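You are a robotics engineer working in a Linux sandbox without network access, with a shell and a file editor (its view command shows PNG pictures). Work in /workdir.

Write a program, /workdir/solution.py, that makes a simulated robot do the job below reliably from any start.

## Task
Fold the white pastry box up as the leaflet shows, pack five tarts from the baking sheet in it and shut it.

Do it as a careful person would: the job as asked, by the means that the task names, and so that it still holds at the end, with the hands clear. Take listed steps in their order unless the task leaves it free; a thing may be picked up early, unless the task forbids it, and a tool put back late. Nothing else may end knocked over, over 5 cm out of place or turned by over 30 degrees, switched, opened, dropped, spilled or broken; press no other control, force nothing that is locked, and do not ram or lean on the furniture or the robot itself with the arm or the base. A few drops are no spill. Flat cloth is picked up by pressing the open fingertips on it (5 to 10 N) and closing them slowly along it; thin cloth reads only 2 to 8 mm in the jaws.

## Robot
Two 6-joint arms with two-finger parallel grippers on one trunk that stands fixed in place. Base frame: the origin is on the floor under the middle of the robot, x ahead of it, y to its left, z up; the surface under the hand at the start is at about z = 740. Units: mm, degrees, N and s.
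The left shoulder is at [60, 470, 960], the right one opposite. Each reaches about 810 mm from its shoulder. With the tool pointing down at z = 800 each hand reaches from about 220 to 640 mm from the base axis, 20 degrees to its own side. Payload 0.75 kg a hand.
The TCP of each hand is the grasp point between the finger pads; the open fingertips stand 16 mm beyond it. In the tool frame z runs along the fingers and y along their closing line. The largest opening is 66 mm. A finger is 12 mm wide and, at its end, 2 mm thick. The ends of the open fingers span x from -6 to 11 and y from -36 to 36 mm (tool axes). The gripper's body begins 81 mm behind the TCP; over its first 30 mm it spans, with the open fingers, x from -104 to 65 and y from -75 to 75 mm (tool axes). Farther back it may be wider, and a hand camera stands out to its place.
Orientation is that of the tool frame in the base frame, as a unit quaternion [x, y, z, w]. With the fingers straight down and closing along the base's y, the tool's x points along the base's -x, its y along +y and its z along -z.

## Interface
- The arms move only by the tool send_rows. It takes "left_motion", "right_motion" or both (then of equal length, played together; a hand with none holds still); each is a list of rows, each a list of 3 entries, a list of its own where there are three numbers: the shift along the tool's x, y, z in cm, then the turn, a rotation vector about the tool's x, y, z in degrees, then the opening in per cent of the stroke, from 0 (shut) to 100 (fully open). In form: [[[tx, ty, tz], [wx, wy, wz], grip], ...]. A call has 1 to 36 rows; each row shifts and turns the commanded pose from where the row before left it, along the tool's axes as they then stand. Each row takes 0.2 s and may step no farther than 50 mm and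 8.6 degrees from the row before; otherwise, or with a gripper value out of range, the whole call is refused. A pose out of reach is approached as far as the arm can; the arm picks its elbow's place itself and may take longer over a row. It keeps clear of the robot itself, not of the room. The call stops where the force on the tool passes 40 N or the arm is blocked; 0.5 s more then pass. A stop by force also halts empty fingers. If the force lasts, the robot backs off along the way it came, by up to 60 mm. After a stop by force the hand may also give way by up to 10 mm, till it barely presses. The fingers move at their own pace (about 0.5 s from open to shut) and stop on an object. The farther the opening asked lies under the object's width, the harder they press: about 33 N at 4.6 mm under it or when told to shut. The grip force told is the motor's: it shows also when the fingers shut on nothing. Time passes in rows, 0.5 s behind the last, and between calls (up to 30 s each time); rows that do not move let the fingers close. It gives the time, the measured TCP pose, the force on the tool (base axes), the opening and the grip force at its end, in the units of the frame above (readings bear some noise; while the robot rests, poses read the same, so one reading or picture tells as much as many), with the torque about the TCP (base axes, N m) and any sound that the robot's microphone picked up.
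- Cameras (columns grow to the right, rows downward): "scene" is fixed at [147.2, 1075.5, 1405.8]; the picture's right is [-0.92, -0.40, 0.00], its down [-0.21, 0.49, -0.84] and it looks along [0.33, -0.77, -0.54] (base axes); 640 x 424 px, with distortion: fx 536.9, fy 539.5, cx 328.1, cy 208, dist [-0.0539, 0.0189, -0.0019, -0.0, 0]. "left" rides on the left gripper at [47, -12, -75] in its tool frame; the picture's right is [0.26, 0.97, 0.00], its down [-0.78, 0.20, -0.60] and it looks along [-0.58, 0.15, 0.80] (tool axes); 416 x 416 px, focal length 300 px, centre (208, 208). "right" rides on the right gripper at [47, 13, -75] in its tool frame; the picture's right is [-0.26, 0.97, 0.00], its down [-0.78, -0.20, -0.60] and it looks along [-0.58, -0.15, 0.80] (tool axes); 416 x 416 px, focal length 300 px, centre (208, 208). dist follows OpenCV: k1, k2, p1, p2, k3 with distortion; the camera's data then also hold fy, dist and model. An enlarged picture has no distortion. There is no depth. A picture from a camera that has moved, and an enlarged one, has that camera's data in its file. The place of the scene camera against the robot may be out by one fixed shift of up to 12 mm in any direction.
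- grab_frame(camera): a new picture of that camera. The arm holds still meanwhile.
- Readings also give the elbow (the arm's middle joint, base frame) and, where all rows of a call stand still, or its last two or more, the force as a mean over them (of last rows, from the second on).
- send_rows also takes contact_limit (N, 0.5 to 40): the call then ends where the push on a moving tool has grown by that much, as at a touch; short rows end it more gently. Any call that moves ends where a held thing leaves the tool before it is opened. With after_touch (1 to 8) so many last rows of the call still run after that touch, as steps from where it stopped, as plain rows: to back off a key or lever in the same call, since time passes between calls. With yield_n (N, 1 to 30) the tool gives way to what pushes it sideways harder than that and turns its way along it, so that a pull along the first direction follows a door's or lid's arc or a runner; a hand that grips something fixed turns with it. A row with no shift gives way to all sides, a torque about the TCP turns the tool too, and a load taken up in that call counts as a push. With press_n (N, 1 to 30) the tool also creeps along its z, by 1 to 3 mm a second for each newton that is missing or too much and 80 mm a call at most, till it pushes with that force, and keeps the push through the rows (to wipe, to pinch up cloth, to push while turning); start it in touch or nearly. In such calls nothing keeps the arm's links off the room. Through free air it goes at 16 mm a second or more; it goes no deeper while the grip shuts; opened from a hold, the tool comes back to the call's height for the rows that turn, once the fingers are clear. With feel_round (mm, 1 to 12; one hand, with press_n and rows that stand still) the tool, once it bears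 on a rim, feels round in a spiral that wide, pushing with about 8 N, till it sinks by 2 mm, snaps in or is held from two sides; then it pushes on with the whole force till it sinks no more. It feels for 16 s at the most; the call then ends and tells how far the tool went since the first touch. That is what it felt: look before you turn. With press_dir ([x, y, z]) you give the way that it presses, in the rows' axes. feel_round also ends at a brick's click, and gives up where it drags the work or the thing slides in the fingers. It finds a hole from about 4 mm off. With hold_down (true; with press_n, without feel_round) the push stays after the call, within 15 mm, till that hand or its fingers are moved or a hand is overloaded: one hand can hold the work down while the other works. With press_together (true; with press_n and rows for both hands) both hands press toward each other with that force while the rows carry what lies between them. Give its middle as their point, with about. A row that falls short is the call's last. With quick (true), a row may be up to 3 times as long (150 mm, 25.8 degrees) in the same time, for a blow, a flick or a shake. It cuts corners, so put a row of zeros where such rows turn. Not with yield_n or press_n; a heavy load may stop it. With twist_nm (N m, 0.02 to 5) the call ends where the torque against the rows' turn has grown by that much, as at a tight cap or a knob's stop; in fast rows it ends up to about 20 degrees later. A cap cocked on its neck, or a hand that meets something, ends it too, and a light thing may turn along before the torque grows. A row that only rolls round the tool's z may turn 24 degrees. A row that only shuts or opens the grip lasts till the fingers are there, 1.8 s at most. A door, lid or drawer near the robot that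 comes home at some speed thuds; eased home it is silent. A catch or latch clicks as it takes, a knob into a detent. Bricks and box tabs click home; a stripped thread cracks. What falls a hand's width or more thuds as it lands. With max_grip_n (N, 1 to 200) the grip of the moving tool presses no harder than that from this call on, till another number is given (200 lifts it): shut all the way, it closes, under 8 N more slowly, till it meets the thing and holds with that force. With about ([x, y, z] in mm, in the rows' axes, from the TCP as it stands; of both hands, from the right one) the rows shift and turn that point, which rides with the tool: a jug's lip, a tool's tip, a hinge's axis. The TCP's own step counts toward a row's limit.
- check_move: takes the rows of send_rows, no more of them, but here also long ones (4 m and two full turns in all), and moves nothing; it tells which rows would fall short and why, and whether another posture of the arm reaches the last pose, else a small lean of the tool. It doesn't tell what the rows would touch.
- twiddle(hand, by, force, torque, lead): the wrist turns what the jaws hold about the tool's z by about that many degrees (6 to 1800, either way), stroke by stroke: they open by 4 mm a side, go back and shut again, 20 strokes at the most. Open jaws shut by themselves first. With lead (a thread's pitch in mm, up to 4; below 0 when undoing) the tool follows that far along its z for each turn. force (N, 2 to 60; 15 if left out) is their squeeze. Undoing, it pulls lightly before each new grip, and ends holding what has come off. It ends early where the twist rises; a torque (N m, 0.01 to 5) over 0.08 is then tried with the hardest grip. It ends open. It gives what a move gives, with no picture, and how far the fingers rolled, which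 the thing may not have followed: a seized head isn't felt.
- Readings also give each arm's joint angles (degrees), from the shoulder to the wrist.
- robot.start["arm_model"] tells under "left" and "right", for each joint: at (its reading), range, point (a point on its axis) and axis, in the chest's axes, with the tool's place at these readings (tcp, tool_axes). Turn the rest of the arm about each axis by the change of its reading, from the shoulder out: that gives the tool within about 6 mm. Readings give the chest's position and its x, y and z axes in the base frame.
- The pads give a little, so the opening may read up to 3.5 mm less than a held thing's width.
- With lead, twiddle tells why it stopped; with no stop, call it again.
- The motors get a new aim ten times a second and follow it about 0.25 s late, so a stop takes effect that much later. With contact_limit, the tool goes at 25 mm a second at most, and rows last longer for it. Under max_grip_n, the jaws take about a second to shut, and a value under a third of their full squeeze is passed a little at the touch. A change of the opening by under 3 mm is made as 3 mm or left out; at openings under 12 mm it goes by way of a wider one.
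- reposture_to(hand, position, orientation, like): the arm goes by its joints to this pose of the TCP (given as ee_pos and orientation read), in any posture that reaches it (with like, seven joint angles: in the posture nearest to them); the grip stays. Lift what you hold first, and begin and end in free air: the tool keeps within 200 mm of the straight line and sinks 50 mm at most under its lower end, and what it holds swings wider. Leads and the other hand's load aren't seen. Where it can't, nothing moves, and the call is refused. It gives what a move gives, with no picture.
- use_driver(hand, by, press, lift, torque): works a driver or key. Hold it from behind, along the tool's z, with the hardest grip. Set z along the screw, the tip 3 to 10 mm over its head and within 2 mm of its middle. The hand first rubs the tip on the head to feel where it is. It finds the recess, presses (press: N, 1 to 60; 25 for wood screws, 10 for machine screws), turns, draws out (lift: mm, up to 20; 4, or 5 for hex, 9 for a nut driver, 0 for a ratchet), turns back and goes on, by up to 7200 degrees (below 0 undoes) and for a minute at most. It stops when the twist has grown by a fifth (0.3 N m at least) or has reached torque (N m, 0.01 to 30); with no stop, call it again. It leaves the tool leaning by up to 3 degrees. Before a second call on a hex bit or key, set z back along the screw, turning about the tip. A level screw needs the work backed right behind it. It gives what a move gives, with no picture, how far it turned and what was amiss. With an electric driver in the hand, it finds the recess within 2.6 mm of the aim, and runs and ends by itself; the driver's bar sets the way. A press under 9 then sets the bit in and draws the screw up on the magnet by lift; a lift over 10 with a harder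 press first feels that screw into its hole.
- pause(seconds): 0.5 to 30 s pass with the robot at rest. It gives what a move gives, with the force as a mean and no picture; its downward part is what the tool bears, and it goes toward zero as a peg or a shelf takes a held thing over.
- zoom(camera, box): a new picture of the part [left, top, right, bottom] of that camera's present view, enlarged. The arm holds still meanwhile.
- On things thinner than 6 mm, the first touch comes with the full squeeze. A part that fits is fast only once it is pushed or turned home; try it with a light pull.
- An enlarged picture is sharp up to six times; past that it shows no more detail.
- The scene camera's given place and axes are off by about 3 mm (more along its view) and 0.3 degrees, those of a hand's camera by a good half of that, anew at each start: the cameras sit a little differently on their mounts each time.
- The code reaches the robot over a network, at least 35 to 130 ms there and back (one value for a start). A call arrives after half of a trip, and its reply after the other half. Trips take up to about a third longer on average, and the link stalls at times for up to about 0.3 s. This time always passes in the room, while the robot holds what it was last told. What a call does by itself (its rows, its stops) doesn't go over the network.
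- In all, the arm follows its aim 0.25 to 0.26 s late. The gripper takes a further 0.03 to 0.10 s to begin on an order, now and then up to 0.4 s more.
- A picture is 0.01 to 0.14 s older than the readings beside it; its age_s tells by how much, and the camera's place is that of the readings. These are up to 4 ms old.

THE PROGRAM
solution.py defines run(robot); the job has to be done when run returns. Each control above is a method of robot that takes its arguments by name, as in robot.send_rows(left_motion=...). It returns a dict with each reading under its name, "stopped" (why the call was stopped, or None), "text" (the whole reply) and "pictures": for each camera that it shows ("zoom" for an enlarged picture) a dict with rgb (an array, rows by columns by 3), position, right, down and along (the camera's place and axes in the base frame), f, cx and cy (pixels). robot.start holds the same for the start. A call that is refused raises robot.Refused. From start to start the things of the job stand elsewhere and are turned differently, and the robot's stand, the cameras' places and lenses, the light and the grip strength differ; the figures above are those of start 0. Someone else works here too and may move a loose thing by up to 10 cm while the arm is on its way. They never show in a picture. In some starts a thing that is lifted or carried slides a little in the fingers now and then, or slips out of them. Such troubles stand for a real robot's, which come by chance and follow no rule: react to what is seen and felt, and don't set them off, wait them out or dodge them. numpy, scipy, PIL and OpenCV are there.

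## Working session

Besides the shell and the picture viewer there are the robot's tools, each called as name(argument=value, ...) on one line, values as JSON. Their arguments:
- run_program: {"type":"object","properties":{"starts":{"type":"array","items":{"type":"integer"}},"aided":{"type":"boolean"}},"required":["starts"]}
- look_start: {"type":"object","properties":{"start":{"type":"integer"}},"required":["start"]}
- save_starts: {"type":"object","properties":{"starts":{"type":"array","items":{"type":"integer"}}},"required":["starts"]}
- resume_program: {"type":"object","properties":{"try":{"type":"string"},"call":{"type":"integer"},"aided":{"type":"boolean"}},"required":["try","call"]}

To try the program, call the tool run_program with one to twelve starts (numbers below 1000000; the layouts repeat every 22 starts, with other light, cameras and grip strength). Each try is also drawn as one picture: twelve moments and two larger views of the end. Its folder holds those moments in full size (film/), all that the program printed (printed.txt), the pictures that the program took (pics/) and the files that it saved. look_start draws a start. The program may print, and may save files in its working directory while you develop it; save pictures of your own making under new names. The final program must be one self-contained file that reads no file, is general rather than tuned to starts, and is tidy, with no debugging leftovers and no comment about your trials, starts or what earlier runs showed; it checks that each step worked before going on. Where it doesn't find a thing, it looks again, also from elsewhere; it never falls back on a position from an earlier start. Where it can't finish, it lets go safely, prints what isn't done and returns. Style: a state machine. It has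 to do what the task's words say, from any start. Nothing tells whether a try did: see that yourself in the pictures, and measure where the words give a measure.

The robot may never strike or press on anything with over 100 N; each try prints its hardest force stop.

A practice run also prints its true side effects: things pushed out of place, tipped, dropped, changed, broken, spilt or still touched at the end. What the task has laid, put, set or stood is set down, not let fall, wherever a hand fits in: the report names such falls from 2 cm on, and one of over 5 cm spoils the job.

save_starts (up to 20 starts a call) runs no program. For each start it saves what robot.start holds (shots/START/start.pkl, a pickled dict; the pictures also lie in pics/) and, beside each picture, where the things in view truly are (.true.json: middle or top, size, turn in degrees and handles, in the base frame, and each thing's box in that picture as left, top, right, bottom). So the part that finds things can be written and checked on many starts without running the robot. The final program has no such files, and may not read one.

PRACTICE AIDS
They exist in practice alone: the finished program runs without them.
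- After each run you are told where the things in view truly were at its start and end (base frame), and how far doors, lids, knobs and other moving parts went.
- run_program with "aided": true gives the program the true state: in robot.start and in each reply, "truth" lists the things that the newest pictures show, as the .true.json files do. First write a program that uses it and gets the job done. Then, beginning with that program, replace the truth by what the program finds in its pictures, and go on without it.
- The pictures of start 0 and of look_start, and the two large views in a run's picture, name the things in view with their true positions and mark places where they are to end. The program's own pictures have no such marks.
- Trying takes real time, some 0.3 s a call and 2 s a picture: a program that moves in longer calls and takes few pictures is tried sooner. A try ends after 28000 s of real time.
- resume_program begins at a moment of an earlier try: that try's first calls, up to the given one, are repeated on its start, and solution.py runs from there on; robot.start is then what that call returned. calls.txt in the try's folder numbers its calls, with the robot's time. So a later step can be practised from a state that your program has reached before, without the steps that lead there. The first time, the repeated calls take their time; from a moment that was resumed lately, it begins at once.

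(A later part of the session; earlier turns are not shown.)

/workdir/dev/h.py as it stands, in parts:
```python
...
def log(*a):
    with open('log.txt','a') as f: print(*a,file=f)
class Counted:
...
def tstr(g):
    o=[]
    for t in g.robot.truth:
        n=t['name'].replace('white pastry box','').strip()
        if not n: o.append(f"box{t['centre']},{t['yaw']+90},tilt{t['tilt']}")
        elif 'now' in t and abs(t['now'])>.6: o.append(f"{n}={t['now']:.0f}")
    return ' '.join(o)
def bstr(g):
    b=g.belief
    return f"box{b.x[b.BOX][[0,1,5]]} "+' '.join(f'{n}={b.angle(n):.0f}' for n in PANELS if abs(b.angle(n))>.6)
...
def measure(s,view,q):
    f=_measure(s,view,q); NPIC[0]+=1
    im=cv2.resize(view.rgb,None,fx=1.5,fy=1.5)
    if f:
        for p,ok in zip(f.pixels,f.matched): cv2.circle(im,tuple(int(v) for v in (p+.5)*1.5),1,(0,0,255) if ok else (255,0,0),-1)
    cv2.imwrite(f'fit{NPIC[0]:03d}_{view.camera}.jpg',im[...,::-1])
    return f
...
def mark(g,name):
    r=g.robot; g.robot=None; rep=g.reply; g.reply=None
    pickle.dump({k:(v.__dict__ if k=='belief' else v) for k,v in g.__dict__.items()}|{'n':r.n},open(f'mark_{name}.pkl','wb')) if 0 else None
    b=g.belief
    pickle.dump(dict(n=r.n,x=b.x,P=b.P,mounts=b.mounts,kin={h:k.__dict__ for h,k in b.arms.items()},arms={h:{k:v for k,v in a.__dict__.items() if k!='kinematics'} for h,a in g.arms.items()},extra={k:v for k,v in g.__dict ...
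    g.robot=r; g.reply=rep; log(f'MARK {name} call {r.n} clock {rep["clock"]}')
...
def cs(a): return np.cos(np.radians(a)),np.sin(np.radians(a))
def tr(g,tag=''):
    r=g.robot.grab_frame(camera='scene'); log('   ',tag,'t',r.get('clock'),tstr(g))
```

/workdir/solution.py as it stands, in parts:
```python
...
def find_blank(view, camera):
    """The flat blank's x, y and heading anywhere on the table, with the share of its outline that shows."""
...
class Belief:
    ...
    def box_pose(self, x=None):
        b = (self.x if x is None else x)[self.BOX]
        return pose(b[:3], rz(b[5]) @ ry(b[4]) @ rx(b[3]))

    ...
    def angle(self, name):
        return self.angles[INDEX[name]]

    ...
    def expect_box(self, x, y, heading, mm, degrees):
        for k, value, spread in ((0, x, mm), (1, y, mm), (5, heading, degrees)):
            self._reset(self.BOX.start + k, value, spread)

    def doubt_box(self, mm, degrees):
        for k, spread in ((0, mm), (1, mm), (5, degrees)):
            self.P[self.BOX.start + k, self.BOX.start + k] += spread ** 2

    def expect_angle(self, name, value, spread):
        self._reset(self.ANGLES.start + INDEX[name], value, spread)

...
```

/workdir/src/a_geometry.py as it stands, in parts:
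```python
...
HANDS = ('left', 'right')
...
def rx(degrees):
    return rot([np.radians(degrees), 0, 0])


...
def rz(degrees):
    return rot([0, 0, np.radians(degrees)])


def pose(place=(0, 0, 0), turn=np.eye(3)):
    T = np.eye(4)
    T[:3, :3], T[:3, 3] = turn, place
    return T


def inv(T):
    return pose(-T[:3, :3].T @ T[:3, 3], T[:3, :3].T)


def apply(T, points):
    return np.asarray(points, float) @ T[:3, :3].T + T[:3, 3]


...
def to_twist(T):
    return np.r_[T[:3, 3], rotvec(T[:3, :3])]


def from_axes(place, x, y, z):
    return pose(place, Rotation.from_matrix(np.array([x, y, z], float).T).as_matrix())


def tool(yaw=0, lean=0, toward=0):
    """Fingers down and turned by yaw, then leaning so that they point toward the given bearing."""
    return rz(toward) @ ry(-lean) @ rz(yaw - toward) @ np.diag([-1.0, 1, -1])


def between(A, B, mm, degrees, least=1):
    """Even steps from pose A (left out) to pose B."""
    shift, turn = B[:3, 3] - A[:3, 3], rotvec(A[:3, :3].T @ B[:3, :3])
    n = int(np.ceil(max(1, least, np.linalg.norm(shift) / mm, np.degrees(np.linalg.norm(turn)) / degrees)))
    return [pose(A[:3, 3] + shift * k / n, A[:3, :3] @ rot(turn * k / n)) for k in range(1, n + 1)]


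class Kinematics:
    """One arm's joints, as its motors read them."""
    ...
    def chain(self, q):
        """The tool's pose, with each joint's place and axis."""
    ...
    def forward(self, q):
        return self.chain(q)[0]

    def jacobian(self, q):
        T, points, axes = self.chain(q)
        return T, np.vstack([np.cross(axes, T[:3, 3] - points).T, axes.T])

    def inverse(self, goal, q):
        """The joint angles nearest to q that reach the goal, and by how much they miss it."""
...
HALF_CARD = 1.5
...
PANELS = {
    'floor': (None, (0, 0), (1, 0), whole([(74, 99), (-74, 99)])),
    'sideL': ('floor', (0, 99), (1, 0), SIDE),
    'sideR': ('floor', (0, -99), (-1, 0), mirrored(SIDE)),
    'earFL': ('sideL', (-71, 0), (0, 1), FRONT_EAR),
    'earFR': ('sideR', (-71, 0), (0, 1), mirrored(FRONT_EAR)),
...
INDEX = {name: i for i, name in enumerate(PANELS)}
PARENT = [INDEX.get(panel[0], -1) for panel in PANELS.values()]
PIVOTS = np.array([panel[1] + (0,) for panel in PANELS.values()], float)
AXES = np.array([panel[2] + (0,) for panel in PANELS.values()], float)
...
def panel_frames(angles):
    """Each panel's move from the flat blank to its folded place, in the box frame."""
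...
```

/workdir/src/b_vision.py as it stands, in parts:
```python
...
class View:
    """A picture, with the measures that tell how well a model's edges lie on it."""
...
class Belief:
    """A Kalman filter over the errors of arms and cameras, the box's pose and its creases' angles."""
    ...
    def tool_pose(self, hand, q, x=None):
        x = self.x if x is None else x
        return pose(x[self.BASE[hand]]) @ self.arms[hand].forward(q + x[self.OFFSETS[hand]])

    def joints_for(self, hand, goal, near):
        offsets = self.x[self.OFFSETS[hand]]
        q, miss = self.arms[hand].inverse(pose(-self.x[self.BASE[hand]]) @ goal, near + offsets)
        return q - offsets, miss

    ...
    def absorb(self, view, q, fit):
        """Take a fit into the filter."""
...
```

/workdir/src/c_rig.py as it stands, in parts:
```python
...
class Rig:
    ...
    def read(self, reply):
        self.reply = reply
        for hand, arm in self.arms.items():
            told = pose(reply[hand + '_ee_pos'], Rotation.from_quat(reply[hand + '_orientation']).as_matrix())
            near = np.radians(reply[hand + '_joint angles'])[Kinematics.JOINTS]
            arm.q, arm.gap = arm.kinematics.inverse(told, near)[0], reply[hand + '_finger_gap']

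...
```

```bash
cd /workdir && cat > dev/a7.py <<'EOF'
import pickle,glob,numpy as np,cv2
np.set_printoptions(precision=2,suppress=True,linewidth=200)
W=np.full((900,1500,3),255,np.uint8)
cols={'far':(0,0,255),0:(0,160,0),1:(255,0,0),2:(0,0,0)}
for f in sorted(glob.glob('runs/016*/d.pkl')):
    D,K=pickle.load(open(f,'rb'))
    for hi,h in enumerate(('left','right')):
        E=np.degrees([d[h]['goal']-d[h]['q'] for d in D]); print(f[5:16],h,'mean',E.mean(0),'std',E.std(0))
        for i in range(1,len(D)):
            d=D[i][h]; lag=np.degrees(d['hist'][-1]-d['q']); mv=np.degrees(d['q']-D[i-1][h]['q'])
            for j in range(6):
                x=np.sign(mv[j])*np.log1p(abs(mv[j])/.2)/6
                cv2.circle(W,(int(j%3*500+250+x*240),int(j//3*450+225-lag[j]*140)),3,cols[d['kind']],-1 if hi else 1)
for j in range(6):
    for l in (-1,-.5,0,.5,1): cv2.line(W,(j%3*500,int(j//3*450+225-l*140)),(j%3*500+490,int(j//3*450+225-l*140)),(180,)*3)
    cv2.line(W,(j%3*500+250,j//3*450),(j%3*500+250,j//3*450+440),(180,)*3)
cv2.imwrite('dev/v.png',W)
EOF
python dev/a7.py
```

```text
016_start0/ left mean [-0.04 -0.39 -0.49 -0.09  0.11 -0.05] std [0.19 0.31 0.21 0.31 0.25 0.4 ]
016_start0/ right mean [-0.08 -0.37 -0.32  0.03  0.01 -0.16] std [0.2  0.3  0.23 0.4  0.33 0.4 ]
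016_start12 left mean [-0.03 -0.39 -0.51 -0.1   0.09 -0.  ] std [0.13 0.26 0.17 0.35 0.23 0.38]
016_start12 right mean [-0.1  -0.42 -0.3   0.04 -0.01 -0.21] std [0.14 0.25 0.17 0.42 0.25 0.44]
016_start5/ left mean [ 0.01 -0.44 -0.51 -0.12  0.14  0.04] std [0.14 0.3  0.22 0.3  0.23 0.4 ]
016_start5/ right mean [-0.13 -0.43 -0.41  0.11  0.09 -0.25] std [0.2  0.26 0.16 0.37 0.27 0.42]
```

View /workdir/dev/v.png

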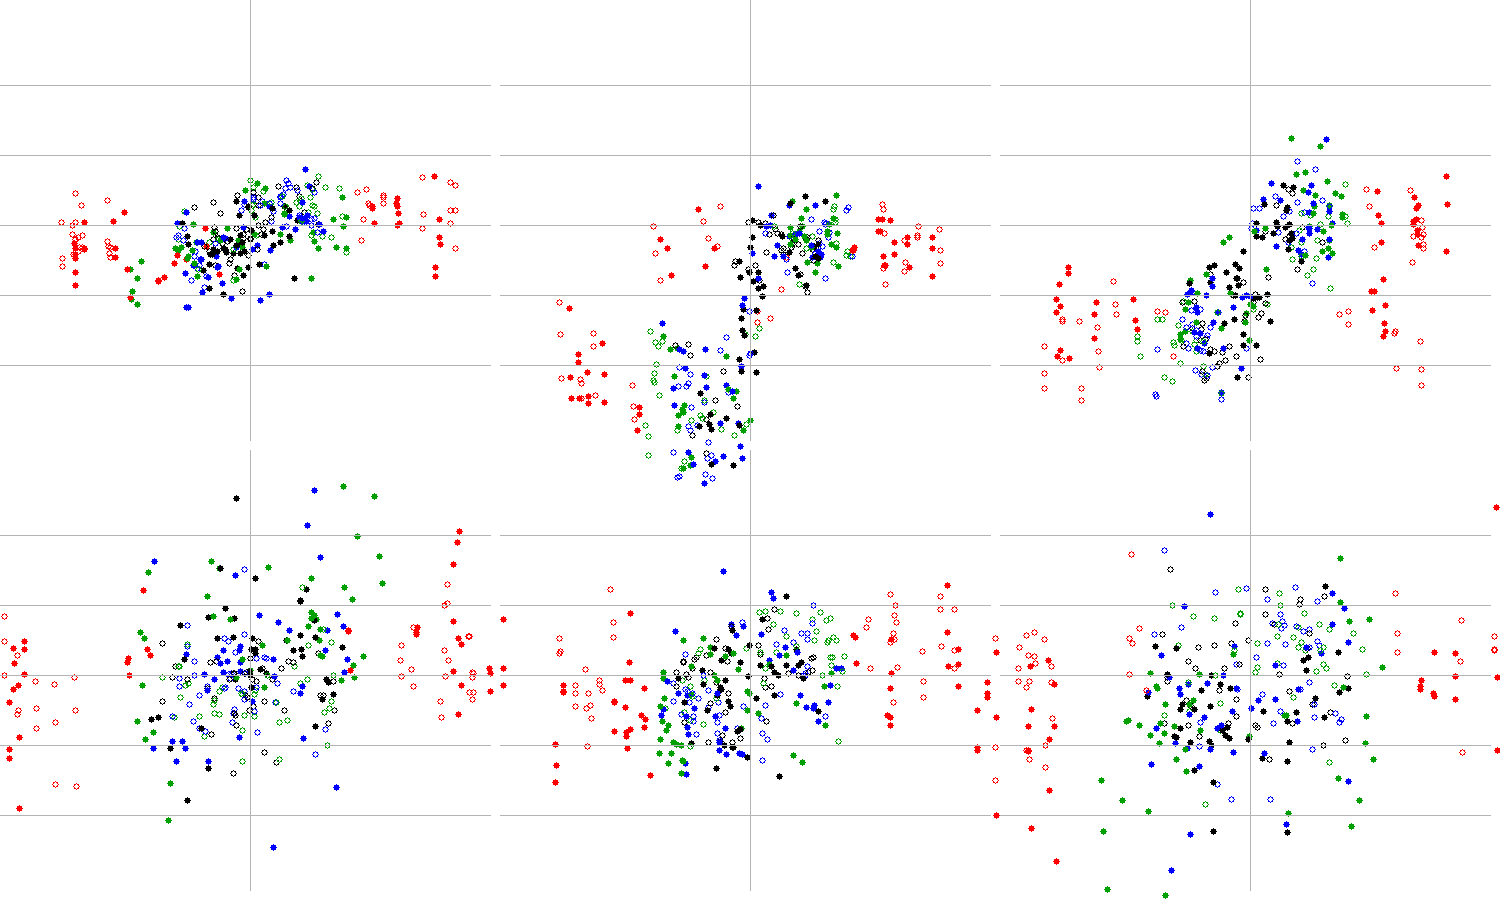

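```bash
cd /workdir && cat > dev/a7.py <<'EOF'
import pickle,glob,numpy as np,cv2
exec(open('src/a_geometry.py').read())
np.set_printoptions(precision=2,suppress=True,linewidth=200)
SAG = np.radians([0, -0.3, 0.05, 0, -0.1, 0]); DRAG = np.radians([0.2, 0.72, 0.35, 0.3, 0.3, 0.25])
rows=[]
for fi,f in enumerate(sorted(glob.glob('runs/016*/d.pkl'))):
    D,K=pickle.load(open(f,'rb'))
    for hi,h in enumerate(('left','right')):
        k=Kinematics.__new__(Kinematics); k.__dict__=K[h]
        for i in range(1,len(D)):
            d=D[i][h]; lag=np.degrees(d['hist'][-1]-d['q']); slack=(d['hist'][-1]-d['goal']-SAG)/DRAG
            T,P,A=k.chain(d['q'])
            def tq(p,upto): 
                t=np.einsum('ij,ij->i',A,np.cross(p-P,[0,0,1.]))/100; t[upto+1:]=0; return t
            rows.append(dict(f=fi,h=hi,i=i,lag=lag,slack=slack,g1=tq(apply(T,(0,0,-100)),5),gx=tq(apply(T,(100,0,-100)),5)-tq(apply(T,(0,0,-100)),5),gw=tq(P[4],2),ge=tq(P[2],1),J=k.jacobian(d['q'])[1],far=d['kind']=='far',mv=np.degrees(d['q']-D[i-1][h]['q'])))
G=lambda n:np.array([r[n] for r in rows])
lag=G('lag'); res=lag.copy()
for j in range(6):
    X=np.c_[np.ones(len(rows)),G('slack')[:,j],G('slack')[:,j]*G('far'),G('g1')[:,j],G('gx')[:,j],G('slack')[:,j]*np.abs(G('g1')[:,j]),G('h')]
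    c=np.linalg.solve(X.T@X+.01*np.eye(X.shape[1]),X.T@lag[:,j]); res[:,j]=lag[:,j]-X@c
    print(j,c,'std',res[:,j].std().round(2),'g1 range',G('g1')[:,j].min().round(1),G('g1')[:,j].max().round(1))
R=res.reshape(3,2,-1,6)
print('between starts corr',[np.corrcoef(R[0,...,j].ravel(),R[1,...,j].ravel())[0,1].round(2) for j in range(6)])
print('successive corr',[np.corrcoef(R[:,:,1:,j].ravel(),R[:,:,:-1,j].ravel())[0,1].round(2) for j in range(6)])
print(np.corrcoef(res.T))
c=np.einsum('nij,nj->ni',G('J'),np.radians(res)); print('cart',c[:,:3].std(0),np.degrees(c[:,3:].std(0)))
print(R[0,0,:24]); print(R[1,0,:24])
EOF
python dev/a7.py
```

```text
0 [-0.01  0.13 -0.02  0.    0.    0.   -0.11] std 0.15 g1 range 0.0 0.0
1 [ 0.65 -0.16 -0.02  0.39  0.03  0.22 -0.02] std 0.17 g1 range -4.2 -2.7
2 [-0.31  0.06 -0.01  0.05  0.01  0.13  0.15] std 0.19 g1 range -2.9 -2.2
3 [-0.02  0.18 -0.1   0.5  -0.15  0.    0.14] std 0.31 g1 range -0.4 0.4
4 [ 0.06  0.17  0.04  0.41 -0.01 -0.03 -0.13] std 0.23 g1 range -0.5 0.3
5 [ 0.02  0.15 -0.03  0.04 -0.07 -0.06 -0.24] std 0.39 g1 range -0.0 0.0
between starts corr [np.float64(0.2), np.float64(0.42), np.float64(0.18), np.float64(0.33), np.float64(0.37), np.float64(0.31)]
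successive corr [np.float64(0.45), np.float64(0.34), np.float64(0.38), np.float64(0.13), np.float64(0.34), np.float64(0.21)]
[[ 1.   -0.04  0.15 -0.3  -0.22  0.52]
 [-0.04  1.   -0.44  0.1   0.23 -0.1 ]
 [ 0.15 -0.44  1.   -0.1  -0.66  0.07]
 [-0.3   0.1  -0.1   1.    0.14 -0.84]
 [-0.22  0.23 -0.66  0.14  1.   -0.12]
 [ 0.52 -0.1   0.07 -0.84 -0.12  1.  ]]
cart [0.83 0.8  1.04] [0.17 0.18 0.17]
[[ 0.08 -0.29  0.13 -0.13 -0.04  0.02]
 [-0.06 -0.04  0.27  0.14 -0.22 -0.21]
 [-0.12  0.    0.32  0.19 -0.32 -0.42]
 [-0.1   0.15 -0.01  0.14 -0.05 -0.03]
 [ 0.04  0.14 -0.02  0.24  0.15  0.27]
 [-0.09 -0.1   0.01  0.02 -0.18 -0.23]
 [ 0.05  0.22 -0.21  0.37  0.01 -0.29]
 [-0.07  0.08 -0.19  0.08  0.15  0.06]
 [ 0.25  0.18 -0.4  -0.29  0.22  0.51]
 [ 0.14  0.22 -0.22 -0.07  0.11  0.15]
 [ 0.26  0.56 -0.14 -0.04  0.23  0.19]
 [-0.06  0.07  0.15 -0.58 -0.29  0.37]
 [ 0.01  0.12 -0.25 -0.07  0.25 -0.14]
 [-0.31  0.   -0.07  0.12 -0.06 -0.77]
 [-0.23  0.07 -0.06  0.22  0.3  -0.65]
 [ 0.02  0.32 -0.43  0.39  0.41  0.1 ]
 [ 0.03  0.2  -0.11 -0.22  0.04  0.22]
 [ 0.13  0.02  0.35  0.1  -0.09  0.07]
 [ 0.11 -0.02  0.48  0.08 -0.15  0.08]
 [ 0.23  0.13 -0.1  -0.57  0.13  0.94]
 [ 0.23  0.12  0.    0.15  0.17  0.35]
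 [-0.17 -0.03 -0.04  0.71 -0.21 -0.78]
 [ 0.    0.02 -0.01 -0.25 -0.27  0.18]
 [ 0.26 -0.09  0.14 -0.19 -0.07  0.31]]
[[ 0.13 -0.25  0.15 -0.29 -0.16  0.04]
 [ 0.18  0.1  -0.12 -0.12  0.09  0.38]
 [ 0.18 -0.05 -0.03 -0.13  0.15  0.41]
 [-0.    0.06 -0.2   0.53  0.15 -0.68]
 [ 0.07  0.02 -0.2   0.39  0.14 -0.16]
 [-0.15 -0.17  0.04  0.15 -0.36 -0.37]
 [ 0.03  0.19 -0.18  0.23  0.06 -0.22]
 [ 0.03 -0.04  0.1  -0.07 -0.15  0.17]
 [ 0.06  0.03 -0.06 -0.25  0.01  0.17]
 [ 0.08  0.13  0.04 -0.23 -0.08  0.2 ]
 [-0.05  0.36  0.17 -0.14  0.18 -0.2 ]
 [-0.22  0.01  0.14  0.2  -0.02 -0.45]
 [-0.18  0.06  0.03 -0.04 -0.08 -0.17]
 [-0.26  0.06 -0.12  0.2  -0.12 -0.66]
 [-0.14  0.05 -0.04 -0.03  0.11 -0.34]
 [ 0.13  0.11  0.13 -0.04 -0.36  0.36]
 [ 0.16  0.19  0.11 -0.3  -0.31  0.43]
 [-0.18  0.19 -0.05  0.28  0.09 -0.51]
 [-0.15  0.22 -0.26  0.32  0.28 -0.54]
 [-0.13 -0.01 -0.05 -0.12 -0.05  0.3 ]
 [ 0.03 -0.06  0.09 -0.3  -0.05  0.52]
 [ 0.06 -0.12  0.24 -0.62  0.02  1.  ]
 [ 0.03 -0.09  0.17  0.12 -0.22 -0.2 ]
 [ 0.04 -0.16  0.16 -0.33 -0.2   0.15]]
```

```bash
cd /workdir
cat > src/c_rig.py <<'EOF'

# ---------------------------------------------------------------- moving and looking

FULL_GAP = 66.0
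TIP_X, TIP_Z, TIP_THICKNESS = 2.0, 16.0, 2.5


class Trouble(Exception):
    """A step cannot go on as planned."""


class Arm:
    """What one arm was last told, and where its motors stand.

    The joints are soft: each lags by a sag and by a drag against its last motion, and both grow with the lever
    that the hand's weight has on it.
    """
    SAG, SAG_PER_MM = np.radians([-0.05, 0.65, -0.23, 0.05, 0, -0.1]), np.radians([0, 39, 5, 50, 41, 0]) / 1e4
    DRAG, DRAG_PER_MM = np.radians([0.13, -0.16, 0.06, 0.17, 0.17, 0.13]), np.radians([0, 22, 13, 0, 0, 0]) / 1e4
    STIFFNESS = 1000 * np.array([45, 265, 227, 15, 37, 15.0])

    def __init__(self, kinematics):
        self.kinematics, self.q = kinematics, kinematics.home.copy()
        self.opening = self.gap = FULL_GAP
        self.restart(kinematics.tcp)

    def restart(self, aim):
        self.aim, self.goal, self.led = aim, self.q, self.q
        self.slack, self.trim, self.wrench = np.zeros(6), np.zeros(6), np.zeros(6)

    def row_to(self, q, wrench, opening):
        """The row that brings the joints to q while the tool exerts this force and moment."""
        T, J = self.kinematics.jacobian(q)
        lever = J.T @ np.r_[0, 0, 1, np.cross(-100 * T[:3, 2], (0, 0, 1))]
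        self.trim = self.trim * np.exp(-np.abs(q - self.goal).max() / 1.5)
        led = q + J.T @ wrench / self.STIFFNESS + self.trim
        self.slack = np.clip(self.slack + (led - self.led) / np.radians(0.12), -1, 1)
        drag = np.maximum(self.DRAG + self.DRAG_PER_MM * np.abs(lever), 0)
        aim = self.kinematics.forward(led + self.SAG + self.SAG_PER_MM * lever + self.slack * drag)
        step = to_twist(inv(self.aim) @ aim)
        self.goal, self.led, self.aim, self.wrench, self.opening = q, led, aim, wrench, opening
        return [(step[:3] / 10).tolist(), np.degrees(step[3:]).tolist(), float(100 * opening / FULL_GAP)]


class Stop:
    """A point of a hand's way: the tool's pose, its opening, and the push that it exerts at a point of the tool."""

    def __init__(self, place, opening=None, push=(0, 0, 0), at=(TIP_X, 0, TIP_Z)):
        self.place, self.opening = place, opening
        self.wrench = np.r_[push, np.cross(place[:3, :3] @ at, push)]


class Rig:
    """The robot, moved in true poses: the belief's calibration turns them into the motors' terms."""

    def __init__(self, robot):
        self.robot, self.belief = robot, Belief(robot.start)
        self.arms = {hand: Arm(self.belief.arms[hand]) for hand in HANDS}
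        self.reply = robot.start

    def told(self, hand):
        return pose(self.reply[hand + '_ee_pos'], Rotation.from_quat(self.reply[hand + '_orientation']).as_matrix())

    def read(self, reply):
        self.reply = reply
        for hand, arm in self.arms.items():
            near = np.radians(reply[hand + '_joint angles'])[Kinematics.JOINTS]
            arm.q, arm.gap = arm.kinematics.inverse(self.told(hand), near)[0], reply[hand + '_finger_gap']

    def at(self, hand):
        return self.belief.tool_pose(hand, self.arms[hand].q)

    def bound_for(self, hand):
        return self.belief.tool_pose(hand, self.arms[hand].goal)

    def swing(self, hand, place):
        """Go through free air by the joints. This also fixes the commanded pose, which rows only add to."""
        arm = self.arms[hand]
        q, miss = self.belief.joints_for(hand, place, arm.kinematics.home)
        aim = arm.kinematics.forward(q)
        self.read(self.robot.reposture_to(hand=hand, position=aim[:3, 3].tolist(),
                                          orientation=Rotation.from_matrix(aim[:3, :3]).as_quat().tolist(),
                                          like=np.insert(np.degrees(q), 2, 0).tolist()))
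        arm.restart(aim)

    def plan(self, hand, stops, mm=35, degrees=7):
        """Joint angles, wrench and opening for each row of the way through these stops."""
        arm = self.arms[hand]
        rows, q, place, wrench, opening = [], arm.goal, self.bound_for(hand), arm.wrench, arm.opening
        for stop in stops:
            stop = stop if isinstance(stop, Stop) else Stop(stop)
            change, widen = stop.wrench - wrench, 0 if stop.opening is None else stop.opening - opening
            steps = between(place, stop.place, mm, degrees, np.linalg.norm(change[:3]) / 3)
            for k, step in enumerate(steps, 1):
                q, miss = self.belief.joints_for(hand, step, q)
                if miss > 2:
                    raise Trouble(f'the {hand} hand does not reach {step[:3, 3].round()}')
                rows.append((q, wrench + change * k / len(steps), opening + widen * k / len(steps)))
            place, wrench, opening = stop.place, stop.wrench, opening + widen
        return rows

    def play(self, plans, **options):
        """Play the hands' plans together; a shorter one waits at its end."""
        length = max(map(len, plans.values()))
        for first in range(0, length, 36):
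            motions = {hand + '_motion': [self.arms[hand].row_to(*rows[min(k, len(rows) - 1)])
                                          for k in range(first, min(first + 36, length))]
                       for hand, rows in plans.items()}
            self.read(self.robot.send_rows(**motions, **options))
            if self.reply['stopped']:
                for hand in plans:
                    self.arms[hand].restart(self.told(hand))
                raise Trouble(f"a move was stopped: {self.reply['stopped']}")

    def move(self, hand, *stops, mm=35, degrees=7, **options):
        self.play({hand: self.plan(hand, stops, mm, degrees)}, **options)

    def settle(self, hand, mm=1.5):
        """In free air: correct the aim till the fingertips are this near to their goal."""
        arm = self.arms[hand]
        for _ in range(3):
            tip = (TIP_X, 0, TIP_Z)
            if np.linalg.norm(apply(self.at(hand), tip) - apply(self.bound_for(hand), tip)) < mm:
                return
            arm.trim = arm.trim + 0.7 * np.clip(arm.goal - arm.q, -0.03, 0.03)
            self.grip(hand, arm.opening)

    def grip(self, hand, opening, **options):
        arm = self.arms[hand]
        self.play({hand: [(arm.goal, arm.wrench, opening)]}, **options)

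    def wait(self, seconds):
        self.read(self.robot.pause(seconds=seconds))

    def view(self, camera):
        view = View(camera, self.robot.grab_frame(camera=camera)['pictures'][camera])
        if camera not in HANDS:
            return view, None
        arm = self.arms[camera]
        return view, arm.kinematics.inverse(view.told @ inv(self.belief.mounts[camera]), arm.q)[0]

    def look(self, camera):
        """Take a picture and learn from it. Gives the fit, or None where the box was not made out."""
        view, q = self.view(camera)
        fit = self.belief.measure(view, q)
        if fit is None or fit.matched.sum() < max(25, 0.3 * len(fit.matched)):
            return None
        self.belief.absorb(view, q, fit)
        return fit

    def viewpoint(self, hand, turn, target, distance):
        """The tool pose from which the hand's camera has the target over the fingertips."""
        mount = self.belief.mounts[hand]
        ray = mount[:3, :3] @ np.array([0, -0.2, 1])
        return pose(target - turn @ (mount[:3, 3] + distance * ray / np.linalg.norm(ray)), turn)

EOF
cat > dev/lay.py <<'EOF'
import json,glob,numpy as np,cv2,pickle
exec(open('src/a_geometry.py').read())
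L={}
for s in range(20):
    th={}
    for f in glob.glob(f'shots/{s}/**/*.true.json',recursive=True):
        d=json.load(open(f)); d=d if isinstance(d,list) else d.get('things',d)
        for t in d: th.setdefault(t['name']+(str(t['centre']) if t['name']=='tart' else ''),t)
    L[s]=th
pickle.dump(L,open('dev/lay.pkl','wb'))
print(L[0].keys()); print([v for k,v in L[0].items() if 'box' not in k][:8])
EOF
python dev/lay.py
```

```text
dict_keys(['white pastry box', 'tart[375.0, -88.0, 753.0]', 'white pastry box inside', 'tart[314.0, -153.0, 753.0]', 'tart[299.0, -65.0, 753.0]', 'tart[452.0, -112.0, 753.0]', 'tart[390.0, -177.0, 753.0]', 'white pastry box back wall', 'white pastry box right side', 'white pastry box right back ear', 'white pastry box front wall', 'white pastry box wall top', 'white pastry box right front ear', 'white pastry box left side', 'white pastry box lid', 'white pastry box left back ear'])
[{'name': 'tart', 'centre': [375.0, -88.0, 753.0], 'size': [54.0, 54.0, 18.0], 'yaw': -27.0, 'tilt': 0, 'foot_top_z': [744.0, 762.0], 'box': [421, 167, 443, 183]}, {'name': 'tart', 'centre': [314.0, -153.0, 753.0], 'size': [54.0, 54.0, 18.0], 'yaw': -67.0, 'tilt': 0, 'foot_top_z': [744.0, 762.0], 'box': [452, 161, 474, 176]}, {'name': 'tart', 'centre': [299.0, -65.0, 753.0], 'size': [54.0, 54.0, 18.0], 'yaw': -107.0, 'tilt': 0, 'foot_top_z': [744.0, 762.0], 'box': [450, 178, 473, 194]}, {'name': 'tart', 'centre': [452.0, -112.0, 753.0], 'size': [54.0, 54.0, 18.0], 'yaw': 53.0, 'tilt': 0, 'foot_top_z': [744.0, 762.0], 'box': [395, 158, 416, 173]}, {'name': 'tart', 'centre': [390.0, -177.0, 753.0], 'size': [54.0, 54.0, 18.0], 'yaw': 13.0, 'tilt': 0, 'foot_top_z': [744.0, 762.0], 'box': [425, 151, 446, 167]}]
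```

```bash
cd /workdir && cat dev/a6.py dev/a5.py | head -40; cat > dev/lay2.py <<'EOF'
import pickle,numpy as np,cv2
exec(open('src/a_geometry.py').read())
L=pickle.load(open('dev/lay.pkl','rb'))
W=np.full((4*400,5*330,3),255,np.uint8)
for s,th in L.items():
    def px(p): p=np.array(p); return np.int32(np.c_[s%5*330+(650-p[:,1])*.3, s//5*400+(950-p[:,0])*.3+60])
    b=th.get('white pastry box'); 
    if not b: print(s,'no box',list(th)); continue
    B=pose(b['centre'],rz(b['yaw']+90))
    for p in PANELS.values(): cv2.polylines(W,[px(apply(B,np.c_[p[3],np.zeros(len(p[3]))]))],True,(0,0,0))
    T=[t['centre'] for t in th.values() if t['name']=='tart']
    for c in px(T) if T else []: cv2.circle(W,tuple(int(v) for v in c),8,(0,0,200))
    for t in th.values():
        if 'box' not in t['name'] and t['name']!='tart':
            w,h=t['size'][:2]; cv2.polylines(W,[px(apply(pose(t['centre'],rz(t['yaw'])),[(w/2,h/2,0),(-w/2,h/2,0),(-w/2,-h/2,0),(w/2,-h/2,0)]))],True,(200,0,0))
    cv2.polylines(W,[px([(190,-450),(190,650),(865,650),(865,-450)])],True,(0,160,0))
    for y in (470,-470): cv2.ellipse(W,tuple(int(v) for v in px([(60,y)])[0]),(180,180),0,270 if y>0 else 180,360 if y>0 else 270,(200,200,200))
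    cv2.putText(W,str(s),(s%5*330+10,s//5*400+50),0,1,(0,0,0))
    print(s,b['centre'][:2],b['yaw']+90,len(T),[(t['name'],t['centre'][:2],t['yaw']) for t in th.values() if 'box' not in t['name'] and t['name']!='tart'], np.mean(T,0)[:2].round() if T else '')
cv2.imwrite('dev/v.png',W)
EOF
python dev/lay2.py
```

```text
exec(open('src/a_geometry.py').read()); exec(open('src/b_vision.py').read())
import pickle
ims=[]
for i in range(20):
    s=pickle.load(open(f'shots/{i}/start.pkl','rb')); v=View('scene',s['pictures']['scene'])
    top,seen=v.from_above(v.told,740,(0,-500),(1000,900),3.0); top=(top*seen[...,None]).astype(np.uint8)
    for x in range(0,1000,200): cv2.line(top,(x//3,0),(x//3,466),(255,255,0))
    for y in range(-400,900,200): cv2.line(top,(0,(y+500)//3),(333,(y+500)//3),(255,255,0) if y else (255,0,0))
    top=np.ascontiguousarray(top.transpose(1,0,2)[::-1,::-1]); cv2.putText(top,str(i),(5,20),0,.7,(255,255,255),2)
    ims.append(top[...,::-1])
cv2.imwrite('dev/v.png',np.vstack([np.hstack(ims[k:k+4]) for k in range(0,20,4)]))
exec(open('src/a_geometry.py').read()); exec(open('src/b_vision.py').read())
import pickle, json, time
np.set_printoptions(precision=2,suppress=True,linewidth=200)
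for i in range(20):
    s=pickle.load(open(f'shots/{i}/start.pkl','rb')); t=time.time()
    b=[x for c in ('scene','left','right') for x in json.load(open(f'shots/{i}/pics/000_{c}.true.json'))['things'] if x['name']=='white pastry box'][0]
    v=View('scene',s['pictures']['scene']); p,sc=find_blank(v,v.told)
    bel=Belief(s); bel.expect_box(*p,8,3); f=bel.measure(v,None); bel.absorb(v,None,f); o=[f.matched.sum()]
    e0=bel.x[bel.BOX][[0,1,5]]-[*b['centre'][:2],b['yaw']+90]
    vl=View('left',s['pictures']['left']); f=bel.measure(vl,bel.arms['left'].home)
    if f: bel.absorb(vl,bel.arms['left'].home,f); o+=[f.matched.sum(),len(f.matched)]
    print(i,'%.2f'%sc,np.array(p)-[*b['centre'][:2],b['yaw']+90],e0,np.array(o),np.degrees(bel.x[:6]),'%.1fs'%(time.time()-t))
print(bel.mounts)
0 [317.0, 130.0] -10.0 5 [] [ 366. -119.]
1 [402.0, 285.0] -3.0 5 [('baking sheet', [352.0, -94.0], 3.0)] [344. -94.]
2 [387.0, 241.0] 2.0 5 [] [446. -99.]
3 [433.0, 244.0] 23.0 5 [('baking sheet', [384.0, -69.0], 16.0)] [377. -71.]
4 [365.0, 339.0] 3.0 5 [('baking sheet', [410.0, -52.0], 36.0)] [404. -56.]
5 [396.0, 208.0] 13.0 5 [('baking sheet', [371.0, -91.0], -47.0)] [366. -85.]
6 [377.0, 318.0] 0.0 5 [('baking sheet', [487.0, -43.0], -133.0)] [492. -37.]
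7 [323.0, 147.0] 32.0 5 [('baking sheet', [379.0, -269.0], 5.0)] [ 371. -270.]
8 [300.0, 224.0] -10.0 5 [('baking sheet', [439.0, -101.0], -143.0)] [445. -96.]
9 [252.0, 225.0] 2.0 5 [] [389. -88.]
10 [315.0, 187.0] 8.0 5 [] [559. -93.]
11 [347.0, 117.0] 18.0 5 [('baking sheet', [434.0, -163.0], -115.0)] [ 437. -156.]
12 [340.0, 175.0] 6.0 5 [] [ 442. -132.]
13 [332.0, 233.0] -32.0 5 [] [ 508. -140.]
14 [293.0, 112.0] 18.0 5 [('baking sheet', [379.0, -186.0], 32.0)] [ 373. -190.]
15 [338.0, 277.0] 3.0 5 [('baking sheet', [413.0, -35.0], 136.0)] [419. -41.]
16 [348.0, 258.0] -14.0 5 [] [441. -63.]
17 [312.0, 84.0] 3.0 5 [] [ 443. -232.]
18 [320.0, 159.0] 21.0 5 [('baking sheet', [382.0, -120.0], 117.0)] [ 386. -127.]
19 [396.0, 314.0] -5.0 5 [] [469. -56.]
```

View /workdir/dev/v.png

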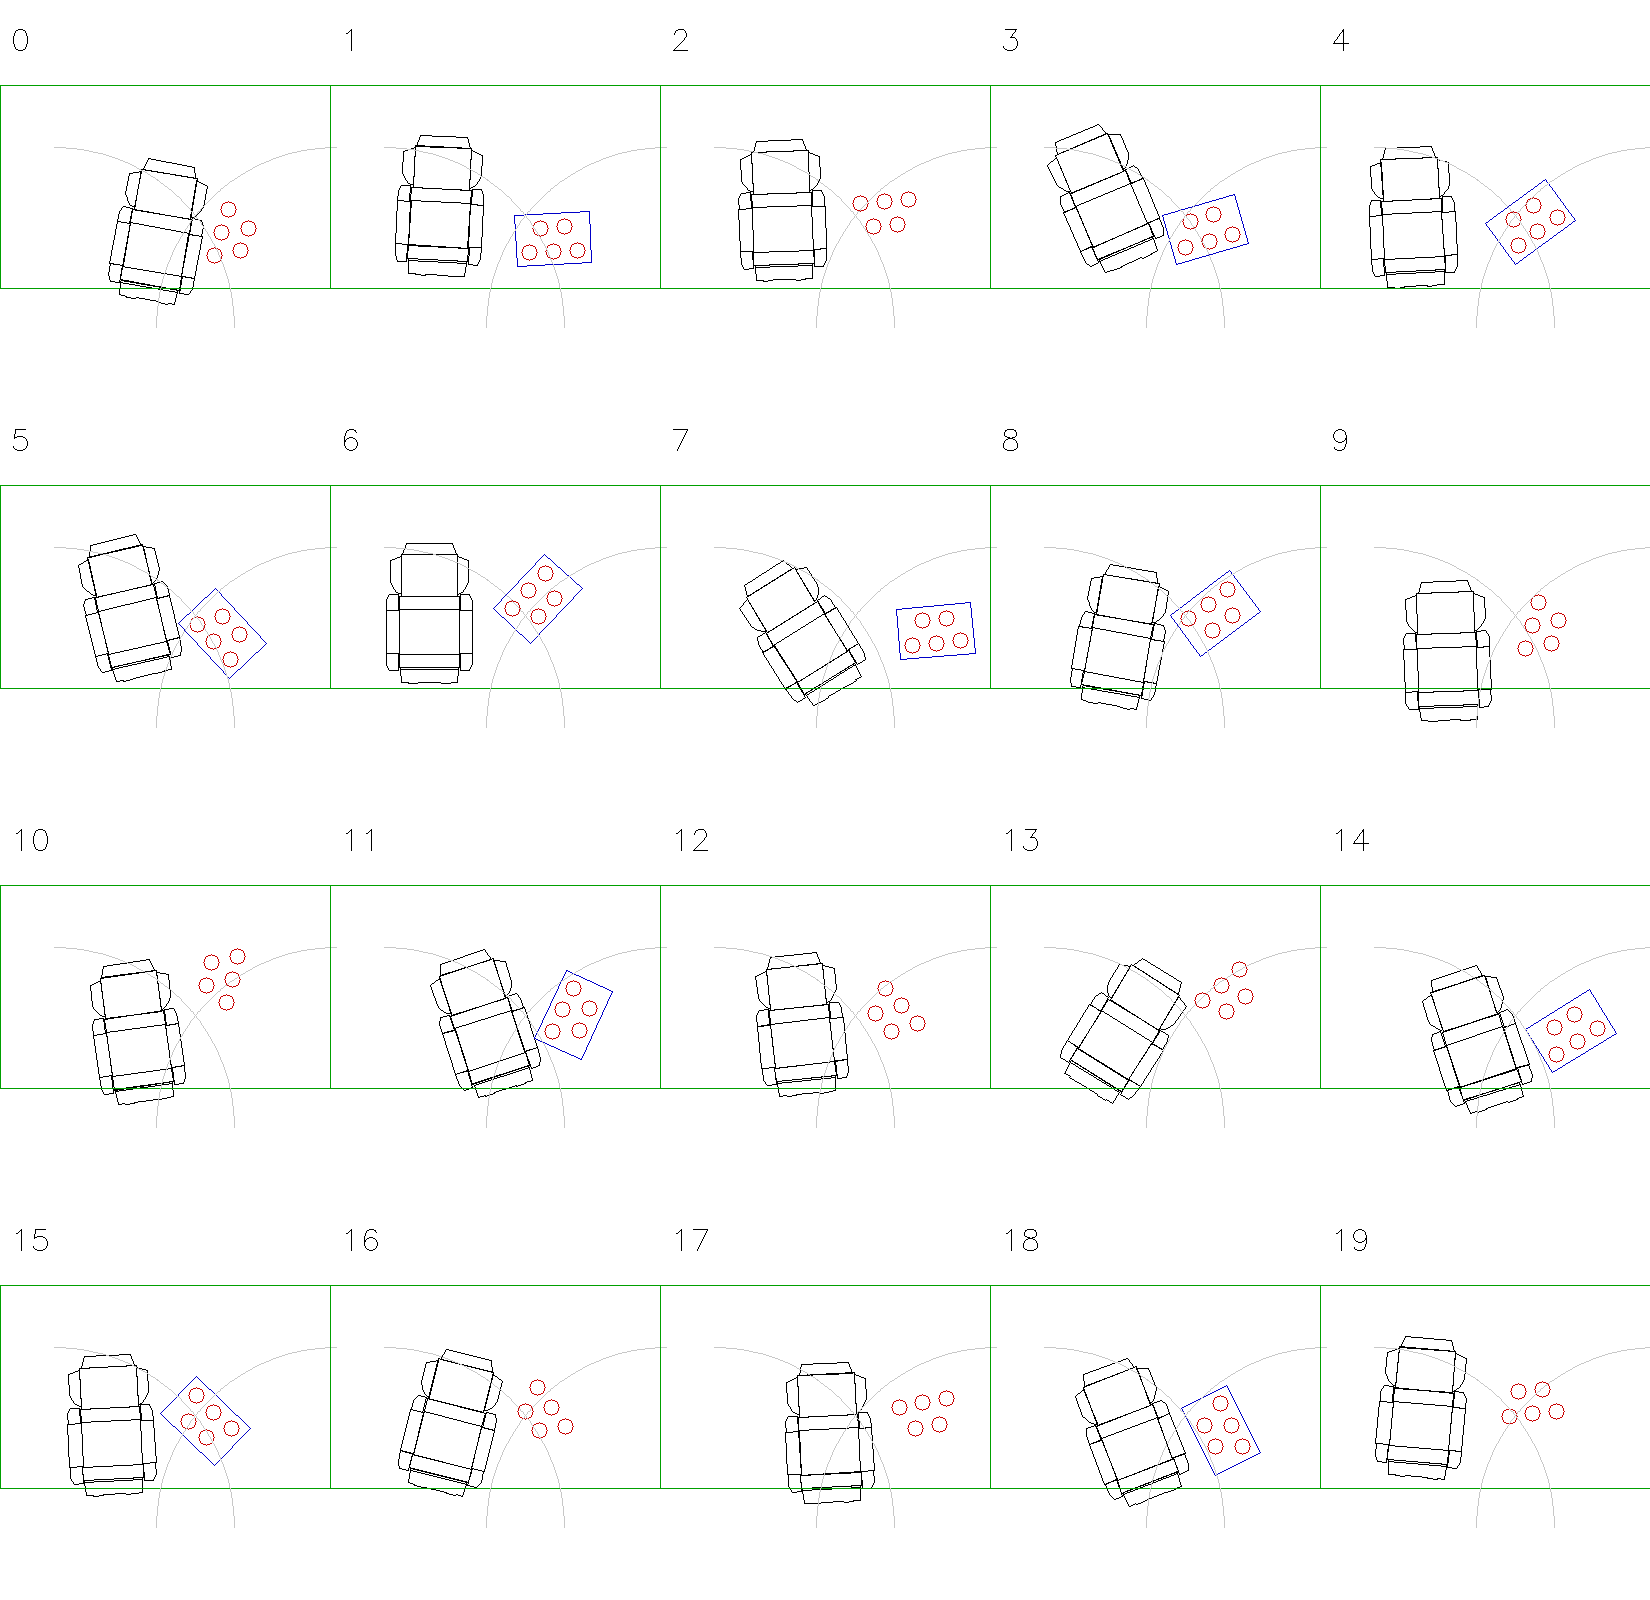

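```bash
cd /workdir
cat > dev/calib.py <<'EOF'
PARK={'left':pose([300,400,980],tool(-20)),'right':pose([330,-250,980],tool(20))}
def calib(g,hands=('left','right')):
    b=g.belief; v=View('scene',g.robot.start['pictures']['scene']); p,sc=find_blank(v,v.told)
    b.expect_box(*p,8,3); b.absorb(v,None,b.measure(v,None))
    v=View('left',g.robot.start['pictures']['left']); f=b.measure(v,g.arms['left'].q)
    if f and f.matched.sum()>40: b.absorb(v,g.arms['left'].q,f)
    g.swing('right',PARK['right']); g.swing('left',g.viewpoint('left',tool(-20),apply(b.box_pose(),(0,0,0)),300))
    for h,views in (('left',[(-20,0,0,(0,0),300),(20,20,180,(-40,40),220),(-60,10,-60,(120,-40),230),(-100,15,-100,(0,-60),230),(-150,25,-20,(-20,-20),250),(-180,0,0,(0,50),190)]),
                    ('right',[(70,20,70,(0,-40),280),(20,30,70,(40,-80),220),(130,30,70,(-30,-60),230),(60,10,60,(-40,-120),200)])):
        if h not in hands: continue
        for yaw,lean,tw,t,d in views:
            T=g.viewpoint(h,tool(yaw,lean,tw),apply(b.box_pose(),(*t,0)),d)
            try: g.move(h,T,mm=45,degrees=8)
            except Trouble as e: log(e); continue
            f=g.look(h); log(h,'err',g.at(h)[:3,3]-T[:3,3],f and (int(f.matched.sum()),len(f.matched)),np.degrees(b.x[b.OFFSETS[h]]),b.x[b.BASE[h]],b.x[b.MOUNT[h]][:3],bstr(g))
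        if h=='right': g.move(h,PARK[h])
    log(tstr(g))
EOF
cat > dev/b.sh <<'EOF'
#!/bin/bash
cd /workdir; cat src/[abc]_* dev/h.py dev/calib.py $(for f in "$@"; do echo dev/$f.py; done) > solution.py; python -m py_compile solution.py
EOF
cat > dev/fold.py <<'EOF'
class Fold:
    def __init__(s,g,name,along,L,side):
        i=INDEX[name]; ax=AXES[i]; s.L=L; s.name=name; s.side=side
        s.F=g.belief.box_pose()@panel_frames(g.belief.angles)[PARENT[i]]@from_axes(PIVOTS[i]+along*np.abs(ax),ax,np.cross((0,0,1),ax),(0,0,1))
    def stop(s,d,phi,gap,press=0,up=0,opening=None):
        R=rx(phi)@tool(90-90*s.side); at=np.array([TIP_X,-s.side*(gap/2+TIP_THICKNESS),TIP_Z])
        return Stop(s.F@pose(np.array([0,-d,HALF_CARD+up])-R@at,R),gap if opening is None else opening,(0,0,-press),at)
    def solve(s,a,d,c,w=-1.5):
        ca,sa=cs(a); e=np.array([s.L*ca-w*sa+d,s.L*sa+w*ca-HALF_CARD]); r=np.linalg.norm(e)
        return np.degrees(np.arctan2(e[1],e[0])-np.arcsin(c/r)),np.sqrt(r*r-c*c)-TIP_THICKNESS
    def where(s,g,tag=''):
        T=inv(s.F)@g.at('left'); gap=g.arms['left'].gap
        log(tag,'A',apply(T,(TIP_X,-s.side*(gap/2+2.5),16)),'B',apply(T,(TIP_X,s.side*gap/2,16)),'phi %.1f'%np.degrees(np.arctan2(T[1,2],-T[2,2])),'gap',gap,'grip',g.reply['left_grip_force'],'F',np.array(g.reply['left_wrist_force']))
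def nudge(g,f,mode,top=50):
    d=66+2.5-f.L-4
    g.move('left',f.stop(d,-3,66,up=50),f.stop(d,-3,66,up=8)); g.settle('left'); f.where(g,'above')
    g.move('left',f.stop(d,-3,66),f.stop(d,-3,66,10),mm=4); f.where(g,'down')
    if mode=='pos':
        g.move('left',f.stop(d-3,-2.5,59,12)); f.where(g,'squeeze')
        st=[]
        for a in np.arange(3,top+1,4):
            dd=d-4-a*.14; st.append(f.stop(dd,*f.solve(a,dd,1.5,0),12))
        g.move('left',*st); f.where(g,'top')
    else:
        g.move('left',f.stop(d,-2.5,62,12,opening=40),f.stop(d,-2.5,62,12,opening=40),max_grip_n=mode); g.wait(.5); f.where(g,'squeeze')
        g.move('left',*[f.stop(d,*f.solve(a,d,1.5,0),12,opening=40) for a in np.arange(3,top+1,4)]); f.where(g,'top')
    tr(g,'nudged')
    g.move('left',f.stop(d,20,66,up=3),f.stop(d,0,66,up=60),max_grip_n=200); tr(g,'free')
def fold_over(g,f,a0,top,hold=8):
    ca,sa=cs(a0); d=min(22,66+2.5-f.L*ca-6); c=f.L*sa-3
    g.move('left',f.stop(d,0,66,up=8)); g.settle('left')
    g.move('left',f.stop(d,0,66),f.stop(d,0,66,10),mm=4); f.where(g,'down')
    st=[]; lean=top-100
    for a in np.r_[np.arange(a0+4,top,7),top]:
        phi,gap=f.solve(a,d,c)
        if phi>lean or a>120:
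            phi=lean; ca,sa=cs(a); n=np.array(cs(phi)); t=np.array([n[1],-n[0]]); A=np.array([-d,1.5])
            gap=(np.array([f.L*ca+1.5*sa,f.L*sa-1.5*ca])-A)@n-2.5
            out=np.array([sa,-ca]); gap=max(gap,(1.5-A@out)/(n@out)-2.5) if a-phi>90 else gap
        st.append(f.stop(d,phi,gap,12))
    k=len(st)//2
    g.move('left',*st[:k]); f.where(g,'half'); tr(g)
    g.move('left',*st[k:]); f.where(g,'top'); tr(g); g.wait(hold); tr(g,'held')
    g.move('left',f.stop(d,lean-10,50,3),f.stop(d,0,60,up=5),f.stop(d,0,60,up=70)); tr(g,'free')
def truth_angle(g,name):
    n={'sideL':'left side','sideR':'right side','wingL':'left lid wing','wingR':'right lid wing','earFL':'left front ear','earFR':'right front ear','earBL':'left back ear','earBR':'right back ear','front':'front wall','top':'wall top','inner':'inner wall','back':'back wall','lid':'lid','flap':'lid flap'}[name]
    return ([t['now'] for t in g.robot.truth if t['name']=='white pastry box '+n]+[None])[0]
EOF
cat > dev/e8.py <<'EOF'
def run(robot):
    g=Rig(Counted(robot)); b=g.belief; calib(g,('left',)); mark(g,'cal')
    k=int(b.x[b.BOX][1]>300)
    for name,mode in (('sideR',('pos',7)[k]),('sideL',(10,'pos')[k])):
        side=1 if name=='sideR' else -1
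        log('=====',name,mode)
        f=Fold(g,name,0,45,side); nudge(g,f,mode)
        b.doubt_box(3,1.5); b.expect_angle(name,15,12); g.look('left'); log(bstr(g),'|',tstr(g))
        a=b.angle(name)
        if a>8:
            f=Fold(g,name,0,45,side); fold_over(g,f,a,138)
            b.doubt_box(3,1.5); b.expect_angle(name,75,12); g.look('left'); log(bstr(g),'|',tstr(g))
        mark(g,name)
EOF
dev/b.sh fold e8; python - <<'EOF'
import re
exec(open('/workdir/src/a_geometry.py').read())
for name,side in (('sideR',1),('sideL',-1)):
    ax=AXES[INDEX[name]]; F=from_axes((0,0,0),ax,np.cross((0,0,1),ax),(0,0,1))[:3,:3]
    print(name,F.round(2).tolist(),(F@rx(30)@tool(90-90*side)).round(2).tolist())
EOF
```

```text
sideR [[-1.0, 0.0, 0.0], [0.0, -1.0, 0.0], [0.0, 0.0, 1.0]] [[1.0, 0.0, 0.0], [0.0, -0.87, -0.5], [0.0, 0.5, -0.87]]
sideL [[1.0, 0.0, 0.0], [0.0, 1.0, 0.0], [0.0, 0.0, 1.0]] [[1.0, -0.0, 0.0], [-0.0, -0.87, 0.5], [-0.0, -0.5, -0.87]]
```

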